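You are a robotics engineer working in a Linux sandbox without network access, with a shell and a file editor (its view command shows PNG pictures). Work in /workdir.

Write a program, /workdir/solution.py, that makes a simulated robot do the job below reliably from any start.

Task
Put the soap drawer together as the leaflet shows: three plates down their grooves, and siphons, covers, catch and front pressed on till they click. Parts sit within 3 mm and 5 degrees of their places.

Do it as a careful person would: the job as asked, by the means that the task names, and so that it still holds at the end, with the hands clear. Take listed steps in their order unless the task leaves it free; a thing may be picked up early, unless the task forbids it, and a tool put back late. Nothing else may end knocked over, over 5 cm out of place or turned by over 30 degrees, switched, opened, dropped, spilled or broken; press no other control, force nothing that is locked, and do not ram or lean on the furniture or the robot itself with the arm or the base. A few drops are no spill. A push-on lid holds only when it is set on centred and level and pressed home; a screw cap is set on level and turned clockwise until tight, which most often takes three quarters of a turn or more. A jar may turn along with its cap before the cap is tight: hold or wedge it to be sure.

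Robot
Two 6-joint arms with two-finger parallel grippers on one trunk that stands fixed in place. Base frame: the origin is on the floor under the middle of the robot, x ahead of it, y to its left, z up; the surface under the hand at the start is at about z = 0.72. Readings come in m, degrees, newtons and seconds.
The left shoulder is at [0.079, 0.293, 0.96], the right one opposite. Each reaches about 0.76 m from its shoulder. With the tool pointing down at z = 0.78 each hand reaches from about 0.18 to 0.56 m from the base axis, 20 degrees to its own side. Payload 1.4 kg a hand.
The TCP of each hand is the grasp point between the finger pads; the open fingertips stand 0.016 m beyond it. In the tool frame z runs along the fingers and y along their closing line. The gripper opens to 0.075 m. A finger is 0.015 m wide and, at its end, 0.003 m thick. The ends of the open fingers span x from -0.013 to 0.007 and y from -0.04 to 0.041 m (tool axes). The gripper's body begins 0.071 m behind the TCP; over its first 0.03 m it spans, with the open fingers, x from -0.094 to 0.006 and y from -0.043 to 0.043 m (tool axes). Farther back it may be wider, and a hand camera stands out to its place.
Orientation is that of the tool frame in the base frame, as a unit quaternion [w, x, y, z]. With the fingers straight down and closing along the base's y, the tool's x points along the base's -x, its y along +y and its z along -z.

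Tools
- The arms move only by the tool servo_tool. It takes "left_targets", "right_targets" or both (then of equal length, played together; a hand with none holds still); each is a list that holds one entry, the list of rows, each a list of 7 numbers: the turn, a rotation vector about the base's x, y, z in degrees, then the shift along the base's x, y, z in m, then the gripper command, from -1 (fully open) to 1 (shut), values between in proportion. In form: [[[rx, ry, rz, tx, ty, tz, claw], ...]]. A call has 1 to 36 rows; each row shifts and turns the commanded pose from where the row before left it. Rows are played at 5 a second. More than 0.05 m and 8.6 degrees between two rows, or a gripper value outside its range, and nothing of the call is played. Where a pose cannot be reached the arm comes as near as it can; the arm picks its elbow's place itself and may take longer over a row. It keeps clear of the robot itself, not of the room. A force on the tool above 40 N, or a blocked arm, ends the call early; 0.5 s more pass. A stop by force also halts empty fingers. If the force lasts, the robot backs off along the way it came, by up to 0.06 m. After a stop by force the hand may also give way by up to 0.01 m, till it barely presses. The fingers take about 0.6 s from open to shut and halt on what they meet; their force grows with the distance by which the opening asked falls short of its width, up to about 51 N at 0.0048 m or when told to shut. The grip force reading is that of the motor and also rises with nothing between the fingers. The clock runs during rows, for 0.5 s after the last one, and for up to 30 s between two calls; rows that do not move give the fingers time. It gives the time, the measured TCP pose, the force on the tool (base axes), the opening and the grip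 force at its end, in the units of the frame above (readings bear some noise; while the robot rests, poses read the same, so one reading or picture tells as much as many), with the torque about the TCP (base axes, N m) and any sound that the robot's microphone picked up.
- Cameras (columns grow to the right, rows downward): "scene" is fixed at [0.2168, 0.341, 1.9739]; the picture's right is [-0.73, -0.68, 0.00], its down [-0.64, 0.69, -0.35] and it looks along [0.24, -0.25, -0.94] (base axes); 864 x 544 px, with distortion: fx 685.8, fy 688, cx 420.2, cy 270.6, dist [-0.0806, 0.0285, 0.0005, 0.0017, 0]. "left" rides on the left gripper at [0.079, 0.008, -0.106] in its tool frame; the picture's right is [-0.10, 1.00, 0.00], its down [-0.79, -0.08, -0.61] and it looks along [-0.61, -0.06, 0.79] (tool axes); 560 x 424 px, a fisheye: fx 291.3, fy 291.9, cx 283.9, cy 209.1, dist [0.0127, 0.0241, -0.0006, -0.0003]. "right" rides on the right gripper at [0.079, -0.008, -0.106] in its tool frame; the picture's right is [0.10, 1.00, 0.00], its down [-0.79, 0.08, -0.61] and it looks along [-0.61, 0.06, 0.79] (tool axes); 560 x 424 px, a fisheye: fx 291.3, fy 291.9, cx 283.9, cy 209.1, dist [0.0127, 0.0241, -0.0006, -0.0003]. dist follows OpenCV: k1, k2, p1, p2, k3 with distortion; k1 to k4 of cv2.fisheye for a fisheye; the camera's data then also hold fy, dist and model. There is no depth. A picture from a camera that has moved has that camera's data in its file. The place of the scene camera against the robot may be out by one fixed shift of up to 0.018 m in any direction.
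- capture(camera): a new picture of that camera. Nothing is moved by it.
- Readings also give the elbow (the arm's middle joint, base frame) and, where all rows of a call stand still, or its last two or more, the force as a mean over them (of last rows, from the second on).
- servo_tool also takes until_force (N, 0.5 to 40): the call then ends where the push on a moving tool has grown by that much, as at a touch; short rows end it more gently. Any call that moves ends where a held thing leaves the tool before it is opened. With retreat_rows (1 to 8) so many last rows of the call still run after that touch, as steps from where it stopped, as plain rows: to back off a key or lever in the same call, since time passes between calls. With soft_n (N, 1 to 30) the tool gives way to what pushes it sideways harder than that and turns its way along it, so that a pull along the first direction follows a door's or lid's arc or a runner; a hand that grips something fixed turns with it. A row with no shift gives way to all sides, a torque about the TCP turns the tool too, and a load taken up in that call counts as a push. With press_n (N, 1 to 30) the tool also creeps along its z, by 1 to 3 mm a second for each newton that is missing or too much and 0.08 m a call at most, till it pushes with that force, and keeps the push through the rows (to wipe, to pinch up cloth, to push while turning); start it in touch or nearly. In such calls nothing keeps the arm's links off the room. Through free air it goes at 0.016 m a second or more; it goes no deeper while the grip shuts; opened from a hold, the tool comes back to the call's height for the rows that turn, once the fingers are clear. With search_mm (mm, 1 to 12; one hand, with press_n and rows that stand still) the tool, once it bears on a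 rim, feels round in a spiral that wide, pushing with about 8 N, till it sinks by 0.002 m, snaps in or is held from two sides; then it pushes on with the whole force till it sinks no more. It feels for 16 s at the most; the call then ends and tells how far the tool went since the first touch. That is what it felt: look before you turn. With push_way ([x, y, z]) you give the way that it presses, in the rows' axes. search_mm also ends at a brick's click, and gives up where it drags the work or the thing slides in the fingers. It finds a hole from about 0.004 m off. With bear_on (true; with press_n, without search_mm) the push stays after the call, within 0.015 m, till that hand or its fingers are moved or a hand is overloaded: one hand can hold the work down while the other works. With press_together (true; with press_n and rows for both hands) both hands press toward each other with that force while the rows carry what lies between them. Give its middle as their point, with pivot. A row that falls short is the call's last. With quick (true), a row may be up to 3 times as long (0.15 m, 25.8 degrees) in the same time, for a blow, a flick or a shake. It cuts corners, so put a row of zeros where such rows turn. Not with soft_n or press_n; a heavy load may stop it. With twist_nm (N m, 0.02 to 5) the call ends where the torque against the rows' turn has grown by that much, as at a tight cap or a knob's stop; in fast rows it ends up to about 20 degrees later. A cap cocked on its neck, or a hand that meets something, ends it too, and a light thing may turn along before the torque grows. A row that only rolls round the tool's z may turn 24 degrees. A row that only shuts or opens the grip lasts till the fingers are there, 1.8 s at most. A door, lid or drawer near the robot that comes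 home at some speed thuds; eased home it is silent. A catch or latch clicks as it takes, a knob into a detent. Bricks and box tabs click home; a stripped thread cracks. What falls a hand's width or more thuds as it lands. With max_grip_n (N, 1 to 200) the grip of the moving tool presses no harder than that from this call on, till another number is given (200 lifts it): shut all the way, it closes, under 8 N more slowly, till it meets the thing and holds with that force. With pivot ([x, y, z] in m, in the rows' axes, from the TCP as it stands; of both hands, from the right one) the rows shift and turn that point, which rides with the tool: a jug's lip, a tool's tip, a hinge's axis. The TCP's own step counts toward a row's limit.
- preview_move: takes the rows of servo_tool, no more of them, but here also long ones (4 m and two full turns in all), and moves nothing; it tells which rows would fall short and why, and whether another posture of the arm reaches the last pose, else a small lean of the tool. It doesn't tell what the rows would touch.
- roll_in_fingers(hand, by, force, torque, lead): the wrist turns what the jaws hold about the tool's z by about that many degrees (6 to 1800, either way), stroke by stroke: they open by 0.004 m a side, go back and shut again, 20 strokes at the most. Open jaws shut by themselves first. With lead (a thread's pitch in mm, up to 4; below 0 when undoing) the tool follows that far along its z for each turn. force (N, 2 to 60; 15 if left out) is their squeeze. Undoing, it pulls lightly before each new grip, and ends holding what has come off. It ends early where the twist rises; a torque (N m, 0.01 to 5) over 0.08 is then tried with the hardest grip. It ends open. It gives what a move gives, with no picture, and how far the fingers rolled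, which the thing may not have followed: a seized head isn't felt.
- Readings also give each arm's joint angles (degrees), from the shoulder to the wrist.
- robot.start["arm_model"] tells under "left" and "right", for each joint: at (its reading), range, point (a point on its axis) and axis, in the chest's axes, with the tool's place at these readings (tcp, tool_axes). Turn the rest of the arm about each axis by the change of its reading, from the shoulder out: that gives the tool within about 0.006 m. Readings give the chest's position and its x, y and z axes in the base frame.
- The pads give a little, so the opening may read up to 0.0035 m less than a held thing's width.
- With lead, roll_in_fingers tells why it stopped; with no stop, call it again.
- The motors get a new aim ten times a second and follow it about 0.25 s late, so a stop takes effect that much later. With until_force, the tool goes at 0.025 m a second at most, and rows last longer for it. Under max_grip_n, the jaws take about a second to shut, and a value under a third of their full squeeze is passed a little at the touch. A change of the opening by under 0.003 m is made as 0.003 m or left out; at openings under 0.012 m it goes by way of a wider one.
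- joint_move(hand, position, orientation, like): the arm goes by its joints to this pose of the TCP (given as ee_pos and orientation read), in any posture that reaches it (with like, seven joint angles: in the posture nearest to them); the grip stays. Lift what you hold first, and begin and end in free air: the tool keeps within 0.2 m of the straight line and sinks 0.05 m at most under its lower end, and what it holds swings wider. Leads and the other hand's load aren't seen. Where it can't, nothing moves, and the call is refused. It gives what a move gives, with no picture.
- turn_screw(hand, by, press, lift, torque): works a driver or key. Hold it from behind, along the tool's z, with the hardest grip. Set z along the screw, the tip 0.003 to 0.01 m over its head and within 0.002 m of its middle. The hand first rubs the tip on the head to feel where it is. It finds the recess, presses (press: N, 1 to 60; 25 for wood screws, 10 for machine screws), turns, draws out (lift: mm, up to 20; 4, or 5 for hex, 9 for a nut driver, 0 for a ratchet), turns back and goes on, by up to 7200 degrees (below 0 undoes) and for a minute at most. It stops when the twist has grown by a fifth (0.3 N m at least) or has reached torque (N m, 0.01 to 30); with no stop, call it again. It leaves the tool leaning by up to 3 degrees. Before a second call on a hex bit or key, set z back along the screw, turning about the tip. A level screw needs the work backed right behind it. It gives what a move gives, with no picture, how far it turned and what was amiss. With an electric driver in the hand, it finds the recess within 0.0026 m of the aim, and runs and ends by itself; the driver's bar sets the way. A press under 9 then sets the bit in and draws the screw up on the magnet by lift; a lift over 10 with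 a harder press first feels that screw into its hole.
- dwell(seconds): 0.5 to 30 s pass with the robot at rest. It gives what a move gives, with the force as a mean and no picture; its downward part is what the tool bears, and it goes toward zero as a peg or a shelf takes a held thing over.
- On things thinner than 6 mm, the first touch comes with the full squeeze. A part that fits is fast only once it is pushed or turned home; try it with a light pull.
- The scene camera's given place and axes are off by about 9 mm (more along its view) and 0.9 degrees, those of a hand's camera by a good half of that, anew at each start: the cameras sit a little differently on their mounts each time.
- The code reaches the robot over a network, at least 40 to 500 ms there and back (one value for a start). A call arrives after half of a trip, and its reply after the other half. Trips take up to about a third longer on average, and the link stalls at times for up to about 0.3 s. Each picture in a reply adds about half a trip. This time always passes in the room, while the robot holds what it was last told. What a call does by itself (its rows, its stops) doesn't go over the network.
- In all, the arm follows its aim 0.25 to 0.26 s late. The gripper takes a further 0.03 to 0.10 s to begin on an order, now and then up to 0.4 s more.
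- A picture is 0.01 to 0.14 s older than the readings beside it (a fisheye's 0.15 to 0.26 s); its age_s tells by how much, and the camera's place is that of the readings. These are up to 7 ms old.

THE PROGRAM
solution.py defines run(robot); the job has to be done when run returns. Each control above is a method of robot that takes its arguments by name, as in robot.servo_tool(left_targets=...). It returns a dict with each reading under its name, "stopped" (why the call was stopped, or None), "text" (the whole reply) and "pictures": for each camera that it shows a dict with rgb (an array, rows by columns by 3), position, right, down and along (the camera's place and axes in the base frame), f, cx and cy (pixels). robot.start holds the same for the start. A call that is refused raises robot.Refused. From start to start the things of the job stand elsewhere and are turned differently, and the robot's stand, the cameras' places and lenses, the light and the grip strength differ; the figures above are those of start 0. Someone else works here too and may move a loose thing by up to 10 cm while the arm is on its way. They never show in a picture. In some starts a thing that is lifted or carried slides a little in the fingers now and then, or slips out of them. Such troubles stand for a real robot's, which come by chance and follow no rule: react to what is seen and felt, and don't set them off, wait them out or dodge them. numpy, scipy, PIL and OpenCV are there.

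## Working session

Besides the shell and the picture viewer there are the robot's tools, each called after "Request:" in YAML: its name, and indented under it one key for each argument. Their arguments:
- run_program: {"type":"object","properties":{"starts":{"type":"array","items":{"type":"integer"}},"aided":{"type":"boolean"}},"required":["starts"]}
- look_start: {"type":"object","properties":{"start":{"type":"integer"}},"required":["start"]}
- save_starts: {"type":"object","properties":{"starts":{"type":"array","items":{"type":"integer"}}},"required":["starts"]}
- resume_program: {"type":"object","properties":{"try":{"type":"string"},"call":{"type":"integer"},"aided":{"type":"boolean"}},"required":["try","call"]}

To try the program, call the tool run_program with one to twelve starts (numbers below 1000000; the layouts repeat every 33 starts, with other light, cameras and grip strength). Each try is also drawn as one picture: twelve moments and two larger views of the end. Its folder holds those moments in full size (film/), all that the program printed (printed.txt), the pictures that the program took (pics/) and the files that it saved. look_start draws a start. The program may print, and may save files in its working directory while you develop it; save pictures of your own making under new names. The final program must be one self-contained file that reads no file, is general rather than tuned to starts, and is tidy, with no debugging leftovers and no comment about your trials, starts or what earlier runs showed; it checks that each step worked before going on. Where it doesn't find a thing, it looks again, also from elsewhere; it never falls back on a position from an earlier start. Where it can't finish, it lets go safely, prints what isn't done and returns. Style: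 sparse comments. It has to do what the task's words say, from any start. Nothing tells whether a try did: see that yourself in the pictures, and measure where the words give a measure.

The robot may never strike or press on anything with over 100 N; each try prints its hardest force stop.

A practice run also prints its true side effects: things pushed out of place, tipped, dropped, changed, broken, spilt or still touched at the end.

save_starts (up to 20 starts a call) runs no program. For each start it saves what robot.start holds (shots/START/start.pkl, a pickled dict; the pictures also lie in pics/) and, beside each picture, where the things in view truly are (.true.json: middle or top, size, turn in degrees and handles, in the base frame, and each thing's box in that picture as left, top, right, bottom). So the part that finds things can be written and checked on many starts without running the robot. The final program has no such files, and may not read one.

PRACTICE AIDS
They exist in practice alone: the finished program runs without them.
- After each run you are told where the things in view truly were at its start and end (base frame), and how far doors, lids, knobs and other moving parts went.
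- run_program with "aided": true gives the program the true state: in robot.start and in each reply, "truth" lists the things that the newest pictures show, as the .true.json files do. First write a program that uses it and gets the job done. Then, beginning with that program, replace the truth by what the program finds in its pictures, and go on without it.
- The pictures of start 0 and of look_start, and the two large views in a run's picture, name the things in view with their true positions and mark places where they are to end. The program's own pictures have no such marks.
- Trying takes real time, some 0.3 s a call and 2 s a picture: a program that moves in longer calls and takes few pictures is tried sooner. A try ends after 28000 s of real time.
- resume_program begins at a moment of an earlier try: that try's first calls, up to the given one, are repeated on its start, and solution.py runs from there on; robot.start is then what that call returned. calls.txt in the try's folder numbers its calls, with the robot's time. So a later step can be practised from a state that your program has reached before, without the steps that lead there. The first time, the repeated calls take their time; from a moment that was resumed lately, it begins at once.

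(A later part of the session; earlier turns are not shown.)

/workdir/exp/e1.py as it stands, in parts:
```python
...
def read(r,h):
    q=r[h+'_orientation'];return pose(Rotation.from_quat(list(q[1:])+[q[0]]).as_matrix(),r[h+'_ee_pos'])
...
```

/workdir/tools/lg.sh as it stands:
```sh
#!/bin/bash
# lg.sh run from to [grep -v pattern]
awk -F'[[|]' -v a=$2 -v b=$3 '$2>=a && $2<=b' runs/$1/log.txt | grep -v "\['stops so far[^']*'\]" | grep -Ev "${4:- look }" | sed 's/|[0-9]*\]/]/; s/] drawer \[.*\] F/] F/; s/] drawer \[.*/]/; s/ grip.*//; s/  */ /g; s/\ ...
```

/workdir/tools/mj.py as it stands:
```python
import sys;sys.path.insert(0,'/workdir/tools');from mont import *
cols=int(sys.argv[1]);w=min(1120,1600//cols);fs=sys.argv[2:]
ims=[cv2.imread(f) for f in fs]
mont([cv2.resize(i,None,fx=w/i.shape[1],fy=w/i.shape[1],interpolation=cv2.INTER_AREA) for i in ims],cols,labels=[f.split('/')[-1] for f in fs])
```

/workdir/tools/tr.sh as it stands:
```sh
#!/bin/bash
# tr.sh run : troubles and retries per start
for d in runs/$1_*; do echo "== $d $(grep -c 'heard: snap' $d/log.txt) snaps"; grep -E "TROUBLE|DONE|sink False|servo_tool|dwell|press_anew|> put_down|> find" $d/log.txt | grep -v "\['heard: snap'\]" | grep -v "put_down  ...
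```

Request:
run_program:
  starts: [113,132,206,222,204,60272,10267,200,217,240]

```text
start 113: the program ran to its end; ended at 1390 s after 698 calls; force stops 0; side effects: none; picture: runs/026_start113/film.png
truly, at the start (base frame, m): blue liquid gate middle [0.507, -0.1, 0.76], turned -90.0 degrees; grey divider middle [0.507, -0.212, 0.76], turned -90.0 degrees; orange lint comb middle [0.565, -0.155, 0.76], turned -90.0 degrees; blue siphon cap middle [0.646, 0.203, 0.74], turned -180.0 degrees; pink well cover middle [0.477, 0.185, 0.74], turned -90.0 degrees; blue siphon cap middle [0.459, 0.411, 0.734], turned 61.0 degrees; yellow well cover middle [0.477, 0.273, 0.74], turned -90.0 degrees; red stop catch middle [0.467, 0.33, 0.735], turned 22.0 degrees; teal drawer front middle [0.427, -0.152, 0.739], turned -49.0 degrees; white soap drawer middle [0.542, 0.05, 0.753], turned -90.0 degrees; green work board middle [0.58, 0.05, 0.731], turned -90.0 degrees; yellow t-shirt middle [0.566, -0.432, 0.752], its own corners (two of the hem, then the upper outer ends) [[0.57, -0.511, 0.721], [0.562, -0.439, 0.721], [0.664, -0.383, 0.721], [0.489, -0.487, 0.721]], the middle of its top edge [0.588, -0.348, 0.725], 20% lying open
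truly, at the end (base frame, m): blue liquid gate middle [0.5, 0.077, 0.763], turned -90.0 degrees; grey divider middle [0.552, 0.077, 0.763], turned -90.0 degrees; orange lint comb middle [0.604, 0.077, 0.763], turned -90.0 degrees; blue siphon cap middle [0.601, 0.013, 0.763], turned -3.0 degrees; pink well cover middle [0.488, 0.013, 0.783], turned -90.0 degrees; blue siphon cap middle [0.508, 0.013, 0.763], turned 170.0 degrees; yellow well cover middle [0.581, 0.013, 0.783], turned -90.0 degrees; red stop catch middle [0.641, 0.077, 0.78], turned -90.0 degrees; teal drawer front middle [0.425, 0.05, 0.762], turned -90.0 degrees; yellow t-shirt middle [0.566, -0.432, 0.752], its own corners (two of the hem, then the upper outer ends) [[0.57, -0.511, 0.721], [0.562, -0.439, 0.721], [0.664, -0.383, 0.721], [0.489, -0.487, 0.721]], the middle of its top edge [0.588, -0.348, 0.725], 20% lying open
The soap drawer is put together.

start 132: the program ran to its end; ended at 1223 s after 708 calls; force stops 0; side effects: none; picture: runs/026_start132/film.png
truly, at the start (base frame, m): blue liquid gate middle [0.507, -0.1, 0.76], turned -90.0 degrees; grey divider middle [0.507, -0.212, 0.76], turned -90.0 degrees; orange lint comb middle [0.565, -0.155, 0.76], turned -90.0 degrees; blue siphon cap middle [0.65, 0.149, 0.74], turned -105.0 degrees; pink well cover middle [0.477, 0.185, 0.74], turned -90.0 degrees; blue siphon cap middle [0.519, 0.361, 0.74], turned -96.0 degrees; yellow well cover middle [0.477, 0.273, 0.74], turned -90.0 degrees; red stop catch middle [0.471, 0.362, 0.735], turned -72.0 degrees; teal drawer front middle [0.449, -0.135, 0.739], turned 103.0 degrees; yellow t-shirt middle [0.566, -0.432, 0.752], its own corners (two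 of the hem, then the upper outer ends) [[0.57, -0.511, 0.721], [0.562, -0.439, 0.721], [0.664, -0.383, 0.721], [0.489, -0.487, 0.721]], the middle of its top edge [0.589, -0.348, 0.725], 20% lying open; scrap tray middle [0.282, 0.433, 0.545], turned -90.0 degrees
truly, at the end (base frame, m): blue liquid gate middle [0.5, 0.077, 0.763], turned -90.0 degrees; grey divider middle [0.552, 0.077, 0.763], turned -90.0 degrees; orange lint comb middle [0.604, 0.077, 0.763], turned -90.0 degrees; blue siphon cap middle [0.508, 0.012, 0.763], turned 55.0 degrees; pink well cover middle [0.488, 0.012, 0.783], turned -90.0 degrees; blue siphon cap middle [0.601, 0.013, 0.763], turned 35.0 degrees; yellow well cover middle [0.581, 0.013, 0.783], turned -89.0 degrees; red stop catch middle [0.64, 0.077, 0.78], turned -90.0 degrees; teal drawer front middle [0.424, 0.049, 0.762], turned -90.0 degrees; yellow t-shirt middle [0.566, -0.432, 0.752], its own corners (two of the hem, then the upper outer ends) [[0.57, -0.511, 0.721], [0.562, -0.439, 0.721], [0.664, -0.383, 0.721], [0.489, -0.487, 0.721]], the middle of its top edge [0.589, -0.348, 0.725], 20% lying open; scrap tray middle [0.282, 0.433, 0.545], turned -90.0 degrees
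The soap drawer is put together.

start 206: the program ran to its end; ended at 1245 s after 677 calls; force stops 0; side effects: none; picture: runs/026_start206/film.png
truly, at the start (base frame, m): blue liquid gate middle [0.507, -0.1, 0.76], turned -90.0 degrees; grey divider middle [0.507, -0.212, 0.76], turned -90.0 degrees; orange lint comb middle [0.565, -0.155, 0.76], turned -90.0 degrees; blue siphon cap middle [0.638, 0.251, 0.74], turned 123.0 degrees; pink well cover middle [0.477, 0.185, 0.74], turned -90.0 degrees; blue siphon cap middle [0.433, 0.417, 0.732], turned 17.0 degrees; yellow well cover middle [0.477, 0.273, 0.74], turned -90.0 degrees; red stop catch middle [0.48, 0.346, 0.735], turned -135.0 degrees; teal drawer front middle [0.444, -0.155, 0.762], turned -90.0 degrees; white soap drawer middle [0.542, 0.05, 0.753], turned -90.0 degrees; green work board middle [0.58, 0.05, 0.731], turned -90.0 degrees; yellow t-shirt middle [0.566, -0.432, 0.752], its own corners (two of the hem, then the upper outer ends) [[0.57, -0.511, 0.721], [0.562, -0.439, 0.721], [0.664, -0.383, 0.721], [0.489, -0.487, 0.721]], the middle of its top edge [0.588, -0.348, 0.725], 20% lying open
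truly, at the end (base frame, m): blue liquid gate middle [0.501, 0.076, 0.763], turned -90.0 degrees; grey divider middle [0.552, 0.076, 0.763], turned -90.0 degrees; orange lint comb middle [0.604, 0.076, 0.763], turned -90.0 degrees; blue siphon cap middle [0.601, 0.012, 0.763], turned -171.0 degrees; pink well cover middle [0.488, 0.012, 0.783], turned -90.0 degrees; blue siphon cap middle [0.508, 0.012, 0.763], turned 14.0 degrees; yellow well cover middle [0.581, 0.012, 0.783], turned -90.0 degrees; red stop catch middle [0.64, 0.076, 0.78], turned -90.0 degrees; teal drawer front middle [0.424, 0.049, 0.762], turned -90.0 degrees; yellow t-shirt middle [0.566, -0.432, 0.752], its own corners (two of the hem, then the upper outer ends) [[0.57, -0.511, 0.721], [0.562, -0.439, 0.721], [0.664, -0.383, 0.721], [0.489, -0.487, 0.721]], the middle of its top edge [0.588, -0.348, 0.725], 20% lying open
The soap drawer is put together.

start 222: the program ran to its end; ended at 996 s after 692 calls; force stops 0; side effects: none; picture: runs/026_start222/film.png
truly, at the start (base frame, m): blue liquid gate middle [0.557, -0.2, 0.76], turned -90.0 degrees; grey divider middle [0.557, -0.312, 0.76], turned -90.0 degrees; orange lint comb middle [0.615, -0.255, 0.76], turned -90.0 degrees; blue siphon cap middle [0.688, 0.16, 0.74], turned 62.0 degrees; pink well cover middle [0.527, 0.085, 0.74], turned -90.0 degrees; blue siphon cap middle [0.438, 0.325, 0.732], turned -37.0 degrees; yellow well cover middle [0.527, 0.173, 0.74], turned -90.0 degrees; red stop catch middle [0.52, 0.242, 0.743], turned -90.0 degrees; teal drawer front middle [0.491, -0.27, 0.742], turned 65.0 degrees; white soap drawer middle [0.591, -0.05, 0.753], turned -90.0 degrees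; green work board middle [0.63, -0.05, 0.731], turned -90.0 degrees
truly, at the end (base frame, m): blue liquid gate middle [0.549, -0.025, 0.763], turned -91.0 degrees; grey divider middle [0.601, -0.026, 0.763], turned -91.0 degrees; orange lint comb middle [0.653, -0.026, 0.763], turned -91.0 degrees; blue siphon cap middle [0.649, -0.091, 0.763], turned -34.0 degrees; pink well cover middle [0.536, -0.089, 0.783], turned -91.0 degrees; blue siphon cap middle [0.556, -0.089, 0.763], turned 51.0 degrees; yellow well cover middle [0.629, -0.09, 0.783], turned -91.0 degrees; red stop catch middle [0.689, -0.027, 0.78], turned -90.0 degrees; teal drawer front middle [0.473, -0.051, 0.762], turned -91.0 degrees; yellow t-shirt middle [0.616, -0.532, 0.752], its own corners (two of the hem, then the upper outer ends) [[0.62, -0.611, 0.721], [0.612, -0.539, 0.721], [0.714, -0.483, 0.721], [0.539, -0.587, 0.721]], the middle of its top edge [0.638, -0.448, 0.725], 20% lying open
The soap drawer is put together.

start 204: the program ran to its end; ended at 1081 s after 691 calls; force stops 0; side effects: none; picture: runs/026_start204/film.png
truly, at the start (base frame, m): blue liquid gate middle [0.507, -0.1, 0.76], turned -90.0 degrees; grey divider middle [0.507, -0.212, 0.76], turned -90.0 degrees; orange lint comb middle [0.565, -0.155, 0.76], turned -90.0 degrees; blue siphon cap middle [0.632, 0.253, 0.74], turned -115.0 degrees; pink well cover middle [0.477, 0.185, 0.74], turned -90.0 degrees; blue siphon cap middle [0.531, 0.453, 0.732], turned -94.0 degrees; yellow well cover middle [0.477, 0.273, 0.74], turned -90.0 degrees; red stop catch middle [0.47, 0.342, 0.743], turned -90.0 degrees; teal drawer front middle [0.444, -0.155, 0.762], turned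 -90.0 degrees; white soap drawer middle [0.542, 0.05, 0.753], turned -90.0 degrees; green work board middle [0.58, 0.05, 0.731], turned -90.0 degrees; yellow t-shirt middle [0.566, -0.432, 0.752], its own corners (two of the hem, then the upper outer ends) [[0.57, -0.511, 0.721], [0.562, -0.439, 0.721], [0.664, -0.383, 0.721], [0.489, -0.487, 0.721]], the middle of its top edge [0.588, -0.348, 0.725], 20% lying open
truly, at the end (base frame, m): blue liquid gate middle [0.5, 0.077, 0.763], turned -90.0 degrees; grey divider middle [0.552, 0.076, 0.763], turned -90.0 degrees; orange lint comb middle [0.604, 0.076, 0.763], turned -90.0 degrees; blue siphon cap middle [0.601, 0.012, 0.763], turned 168.0 degrees; pink well cover middle [0.488, 0.012, 0.783], turned -90.0 degrees; blue siphon cap middle [0.508, 0.012, 0.763], turned -126.0 degrees; yellow well cover middle [0.581, 0.012, 0.783], turned -90.0 degrees; red stop catch middle [0.641, 0.076, 0.78], turned -90.0 degrees; teal drawer front middle [0.425, 0.049, 0.762], turned -90.0 degrees; yellow t-shirt middle [0.566, -0.432, 0.752], its own corners (two of the hem, then the upper outer ends) [[0.57, -0.511, 0.721], [0.562, -0.439, 0.721], [0.664, -0.383, 0.721], [0.489, -0.487, 0.721]], the middle of its top edge [0.588, -0.348, 0.725], 20% lying open
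The soap drawer is put together.

start 60272: the program ran to its end; ended at 1277 s after 829 calls; force stops 0; side effects: none; picture: runs/026_start60272/film.png
truly, at the start (base frame, m): blue liquid gate middle [0.507, -0.1, 0.76], turned -90.0 degrees; grey divider middle [0.507, -0.212, 0.76], turned -90.0 degrees; orange lint comb middle [0.565, -0.155, 0.76], turned -90.0 degrees; blue siphon cap middle [0.646, 0.203, 0.74], turned -180.0 degrees; pink well cover middle [0.477, 0.185, 0.74], turned -90.0 degrees; blue siphon cap middle [0.459, 0.411, 0.734], turned 61.0 degrees; yellow well cover middle [0.477, 0.273, 0.74], turned -90.0 degrees; red stop catch middle [0.467, 0.33, 0.735], turned 22.0 degrees; teal drawer front middle [0.427, -0.152, 0.739], turned -49.0 degrees; white soap drawer middle [0.542, 0.05, 0.753], turned -90.0 degrees; green work board middle [0.58, 0.05, 0.731], turned -90.0 degrees; yellow t-shirt middle [0.566, -0.432, 0.752], its own corners (two of the hem, then the upper outer ends) [[0.57, -0.511, 0.721], [0.562, -0.439, 0.721], [0.664, -0.383, 0.721], [0.489, -0.487, 0.721]], the middle of its top edge [0.588, -0.348, 0.725], 20% lying open
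truly, at the end (base frame, m): blue liquid gate middle [0.502, 0.077, 0.763], turned -90.0 degrees; grey divider middle [0.554, 0.076, 0.763], turned -90.0 degrees; orange lint comb middle [0.606, 0.076, 0.763], turned -90.0 degrees; blue siphon cap middle [0.602, 0.012, 0.763], turned -170.0 degrees; pink well cover middle [0.489, 0.012, 0.783], turned -90.0 degrees; blue siphon cap middle [0.509, 0.012, 0.763], turned 177.0 degrees; yellow well cover middle [0.582, 0.012, 0.783], turned -90.0 degrees; red stop catch middle [0.642, 0.076, 0.78], turned -92.0 degrees; teal drawer front middle [0.426, 0.049, 0.762], turned -90.0 degrees; yellow t-shirt middle [0.566, -0.432, 0.752], its own corners (two of the hem, then the upper outer ends) [[0.57, -0.511, 0.721], [0.562, -0.439, 0.721], [0.664, -0.383, 0.721], [0.489, -0.487, 0.721]], the middle of its top edge [0.588, -0.348, 0.725], 20% lying open
The soap drawer is put together.

start 10267: the program ran to its end; ended at 2646 s after 1784 calls; force stops 0; side effects: none; picture: runs/026_start10267/film.png
truly, at the start (base frame, m): blue liquid gate middle [0.507, -0.15, 0.76], turned -90.0 degrees; grey divider middle [0.507, -0.262, 0.76], turned -90.0 degrees; orange lint comb middle [0.565, -0.205, 0.76], turned -90.0 degrees; blue siphon cap middle [0.632, -0.126, 0.74], turned -115.0 degrees; pink well cover middle [0.477, 0.135, 0.74], turned -90.0 degrees; blue siphon cap middle [0.5, 0.342, 0.734], turned 152.0 degrees; yellow well cover middle [0.477, 0.223, 0.74], turned -90.0 degrees; red stop catch middle [0.453, 0.304, 0.735], turned -114.0 degrees; teal drawer front middle [0.444, -0.205, 0.762], turned -90.0 degrees; yellow t-shirt middle [0.566, -0.482, 0.752], its own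 corners (two of the hem, then the upper outer ends) [[0.57, -0.561, 0.721], [0.562, -0.489, 0.721], [0.664, -0.433, 0.721], [0.489, -0.537, 0.721]], the middle of its top edge [0.588, -0.398, 0.725], 20% lying open
truly, at the end (base frame, m): blue liquid gate middle [0.327, -0.283, 0.755], turned 0.0 degrees; grey divider middle [0.327, -0.231, 0.755], turned 0.0 degrees; orange lint comb middle [0.327, -0.179, 0.755], turned 0.0 degrees; blue siphon cap middle [0.391, -0.182, 0.755], turned 176.0 degrees; pink well cover middle [0.391, -0.295, 0.775], turned 0.0 degrees; blue siphon cap middle [0.391, -0.275, 0.755], turned -34.0 degrees; yellow well cover middle [0.391, -0.202, 0.775], turned 0.0 degrees; red stop catch middle [0.51, 0.248, 0.738], turned 0.0 degrees; teal drawer front middle [0.445, -0.205, 0.762], turned -90.0 degrees; white soap drawer middle [0.354, -0.242, 0.745], turned 0.0 degrees; yellow t-shirt middle [0.566, -0.482, 0.752], its own corners (two of the hem, then the upper outer ends) [[0.57, -0.561, 0.721], [0.562, -0.489, 0.721], [0.664, -0.433, 0.721], [0.489, -0.537, 0.721]], the middle of its top edge [0.588, -0.398, 0.725], 20% lying open
Stopped: the red catch does not go in.
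Not done: red catch, teal front

start 200: the program ran to its end; ended at 1077 s after 662 calls; force stops 0; side effects: none; picture: runs/026_start200/film.png
truly, at the start (base frame, m): blue liquid gate middle [0.507, -0.1, 0.76], turned -90.0 degrees; grey divider middle [0.507, -0.212, 0.76], turned -90.0 degrees; orange lint comb middle [0.565, -0.155, 0.76], turned -90.0 degrees; blue siphon cap middle [0.669, 0.209, 0.74], turned -16.0 degrees; pink well cover middle [0.477, 0.185, 0.74], turned -90.0 degrees; blue siphon cap middle [0.365, 0.324, 0.734], turned 154.0 degrees; yellow well cover middle [0.477, 0.273, 0.74], turned -90.0 degrees; red stop catch middle [0.47, 0.342, 0.743], turned -90.0 degrees; teal drawer front middle [0.444, -0.155, 0.762], turned -90.0 degrees; yellow t-shirt middle [0.566, -0.432, 0.752], its own corners (two of the hem, then the upper outer ends) [[0.57, -0.511, 0.721], [0.562, -0.439, 0.721], [0.664, -0.383, 0.721], [0.489, -0.487, 0.721]], the middle of its top edge [0.589, -0.348, 0.725], 20% lying open
truly, at the end (base frame, m): blue liquid gate middle [0.5, 0.075, 0.763], turned -90.0 degrees; grey divider middle [0.552, 0.075, 0.763], turned -90.0 degrees; orange lint comb middle [0.605, 0.075, 0.763], turned -90.0 degrees; blue siphon cap middle [0.601, 0.01, 0.763], turned -41.0 degrees; pink well cover middle [0.488, 0.011, 0.783], turned -90.0 degrees; blue siphon cap middle [0.508, 0.011, 0.763], turned 22.0 degrees; yellow well cover middle [0.581, 0.01, 0.783], turned -90.0 degrees; red stop catch middle [0.641, 0.074, 0.78], turned -89.0 degrees; teal drawer front middle [0.425, 0.048, 0.762], turned -90.0 degrees; yellow t-shirt middle [0.566, -0.432, 0.752], its own corners (two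 of the hem, then the upper outer ends) [[0.57, -0.511, 0.721], [0.562, -0.439, 0.721], [0.664, -0.383, 0.721], [0.489, -0.487, 0.721]], the middle of its top edge [0.589, -0.348, 0.725], 20% lying open
The soap drawer is put together.

start 217: the program ran to its end; ended at 988 s after 678 calls; force stops 0; side effects: none; picture: runs/026_start217/film.png
truly, at the start (base frame, m): blue liquid gate middle [0.507, -0.1, 0.76], turned -90.0 degrees; grey divider middle [0.507, -0.212, 0.76], turned -90.0 degrees; orange lint comb middle [0.565, -0.155, 0.76], turned -90.0 degrees; blue siphon cap middle [0.641, -0.097, 0.74], turned -150.0 degrees; pink well cover middle [0.477, 0.185, 0.74], turned -90.0 degrees; blue siphon cap middle [0.491, 0.414, 0.734], turned 109.0 degrees; yellow well cover middle [0.477, 0.273, 0.74], turned -90.0 degrees; red stop catch middle [0.47, 0.342, 0.743], turned -90.0 degrees; teal drawer front middle [0.444, -0.155, 0.762], turned -90.0 degrees; white soap drawer middle [0.542, 0.05, 0.753], turned -90.0 degrees; green work board middle [0.58, 0.05, 0.731], turned -90.0 degrees; yellow t-shirt middle [0.566, -0.432, 0.752], its own corners (two of the hem, then the upper outer ends) [[0.57, -0.511, 0.721], [0.562, -0.439, 0.721], [0.664, -0.383, 0.721], [0.489, -0.487, 0.721]], the middle of its top edge [0.588, -0.348, 0.725], 20% lying open
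truly, at the end (base frame, m): blue liquid gate middle [0.5, 0.075, 0.763], turned -90.0 degrees; grey divider middle [0.552, 0.076, 0.763], turned -90.0 degrees; orange lint comb middle [0.604, 0.076, 0.763], turned -90.0 degrees; blue siphon cap middle [0.601, 0.011, 0.763], turned -146.0 degrees; pink well cover middle [0.488, 0.011, 0.783], turned -90.0 degrees; blue siphon cap middle [0.508, 0.011, 0.763], turned -54.0 degrees; yellow well cover middle [0.581, 0.011, 0.783], turned -90.0 degrees; red stop catch middle [0.64, 0.075, 0.78], turned -88.0 degrees; teal drawer front middle [0.424, 0.048, 0.762], turned -90.0 degrees; yellow t-shirt middle [0.566, -0.432, 0.752], its own corners (two of the hem, then the upper outer ends) [[0.57, -0.511, 0.721], [0.562, -0.439, 0.721], [0.664, -0.383, 0.721], [0.489, -0.487, 0.721]], the middle of its top edge [0.588, -0.348, 0.725], 20% lying open
The soap drawer is put together.

start 240: the program ran to its end; ended at 1048 s after 697 calls; force stops 0; side effects: none; picture: runs/026_start240/film.png
truly, at the start (base frame, m): blue liquid gate middle [0.557, -0.2, 0.76], turned -90.0 degrees; grey divider middle [0.557, -0.312, 0.76], turned -90.0 degrees; orange lint comb middle [0.615, -0.255, 0.76], turned -90.0 degrees; blue siphon cap middle [0.69, -0.186, 0.74], turned 150.0 degrees; pink well cover middle [0.527, 0.085, 0.74], turned -90.0 degrees; blue siphon cap middle [0.446, 0.251, 0.732], turned 150.0 degrees; yellow well cover middle [0.527, 0.173, 0.74], turned -90.0 degrees; red stop catch middle [0.517, 0.26, 0.735], turned 101.0 degrees; teal drawer front middle [0.494, -0.255, 0.762], turned -90.0 degrees; yellow t-shirt middle [0.616, -0.532, 0.752], its own corners (two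 of the hem, then the upper outer ends) [[0.62, -0.611, 0.721], [0.612, -0.539, 0.721], [0.714, -0.483, 0.721], [0.539, -0.587, 0.721]], the middle of its top edge [0.638, -0.448, 0.725], 20% lying open
truly, at the end (base frame, m): blue liquid gate middle [0.554, -0.024, 0.763], turned -90.0 degrees; grey divider middle [0.606, -0.023, 0.763], turned -90.0 degrees; orange lint comb middle [0.658, -0.024, 0.763], turned -90.0 degrees; blue siphon cap middle [0.654, -0.089, 0.763], turned -86.0 degrees; pink well cover middle [0.541, -0.088, 0.783], turned -90.0 degrees; blue siphon cap middle [0.561, -0.088, 0.763], turned 40.0 degrees; yellow well cover middle [0.634, -0.088, 0.783], turned -90.0 degrees; red stop catch middle [0.694, -0.025, 0.78], turned -91.0 degrees; teal drawer front middle [0.478, -0.051, 0.762], turned -90.0 degrees; yellow t-shirt middle [0.616, -0.532, 0.752], its own corners (two of the hem, then the upper outer ends) [[0.62, -0.611, 0.721], [0.612, -0.539, 0.721], [0.714, -0.483, 0.721], [0.539, -0.587, 0.721]], the middle of its top edge [0.638, -0.448, 0.725], 20% lying open
The soap drawer is put together.
```

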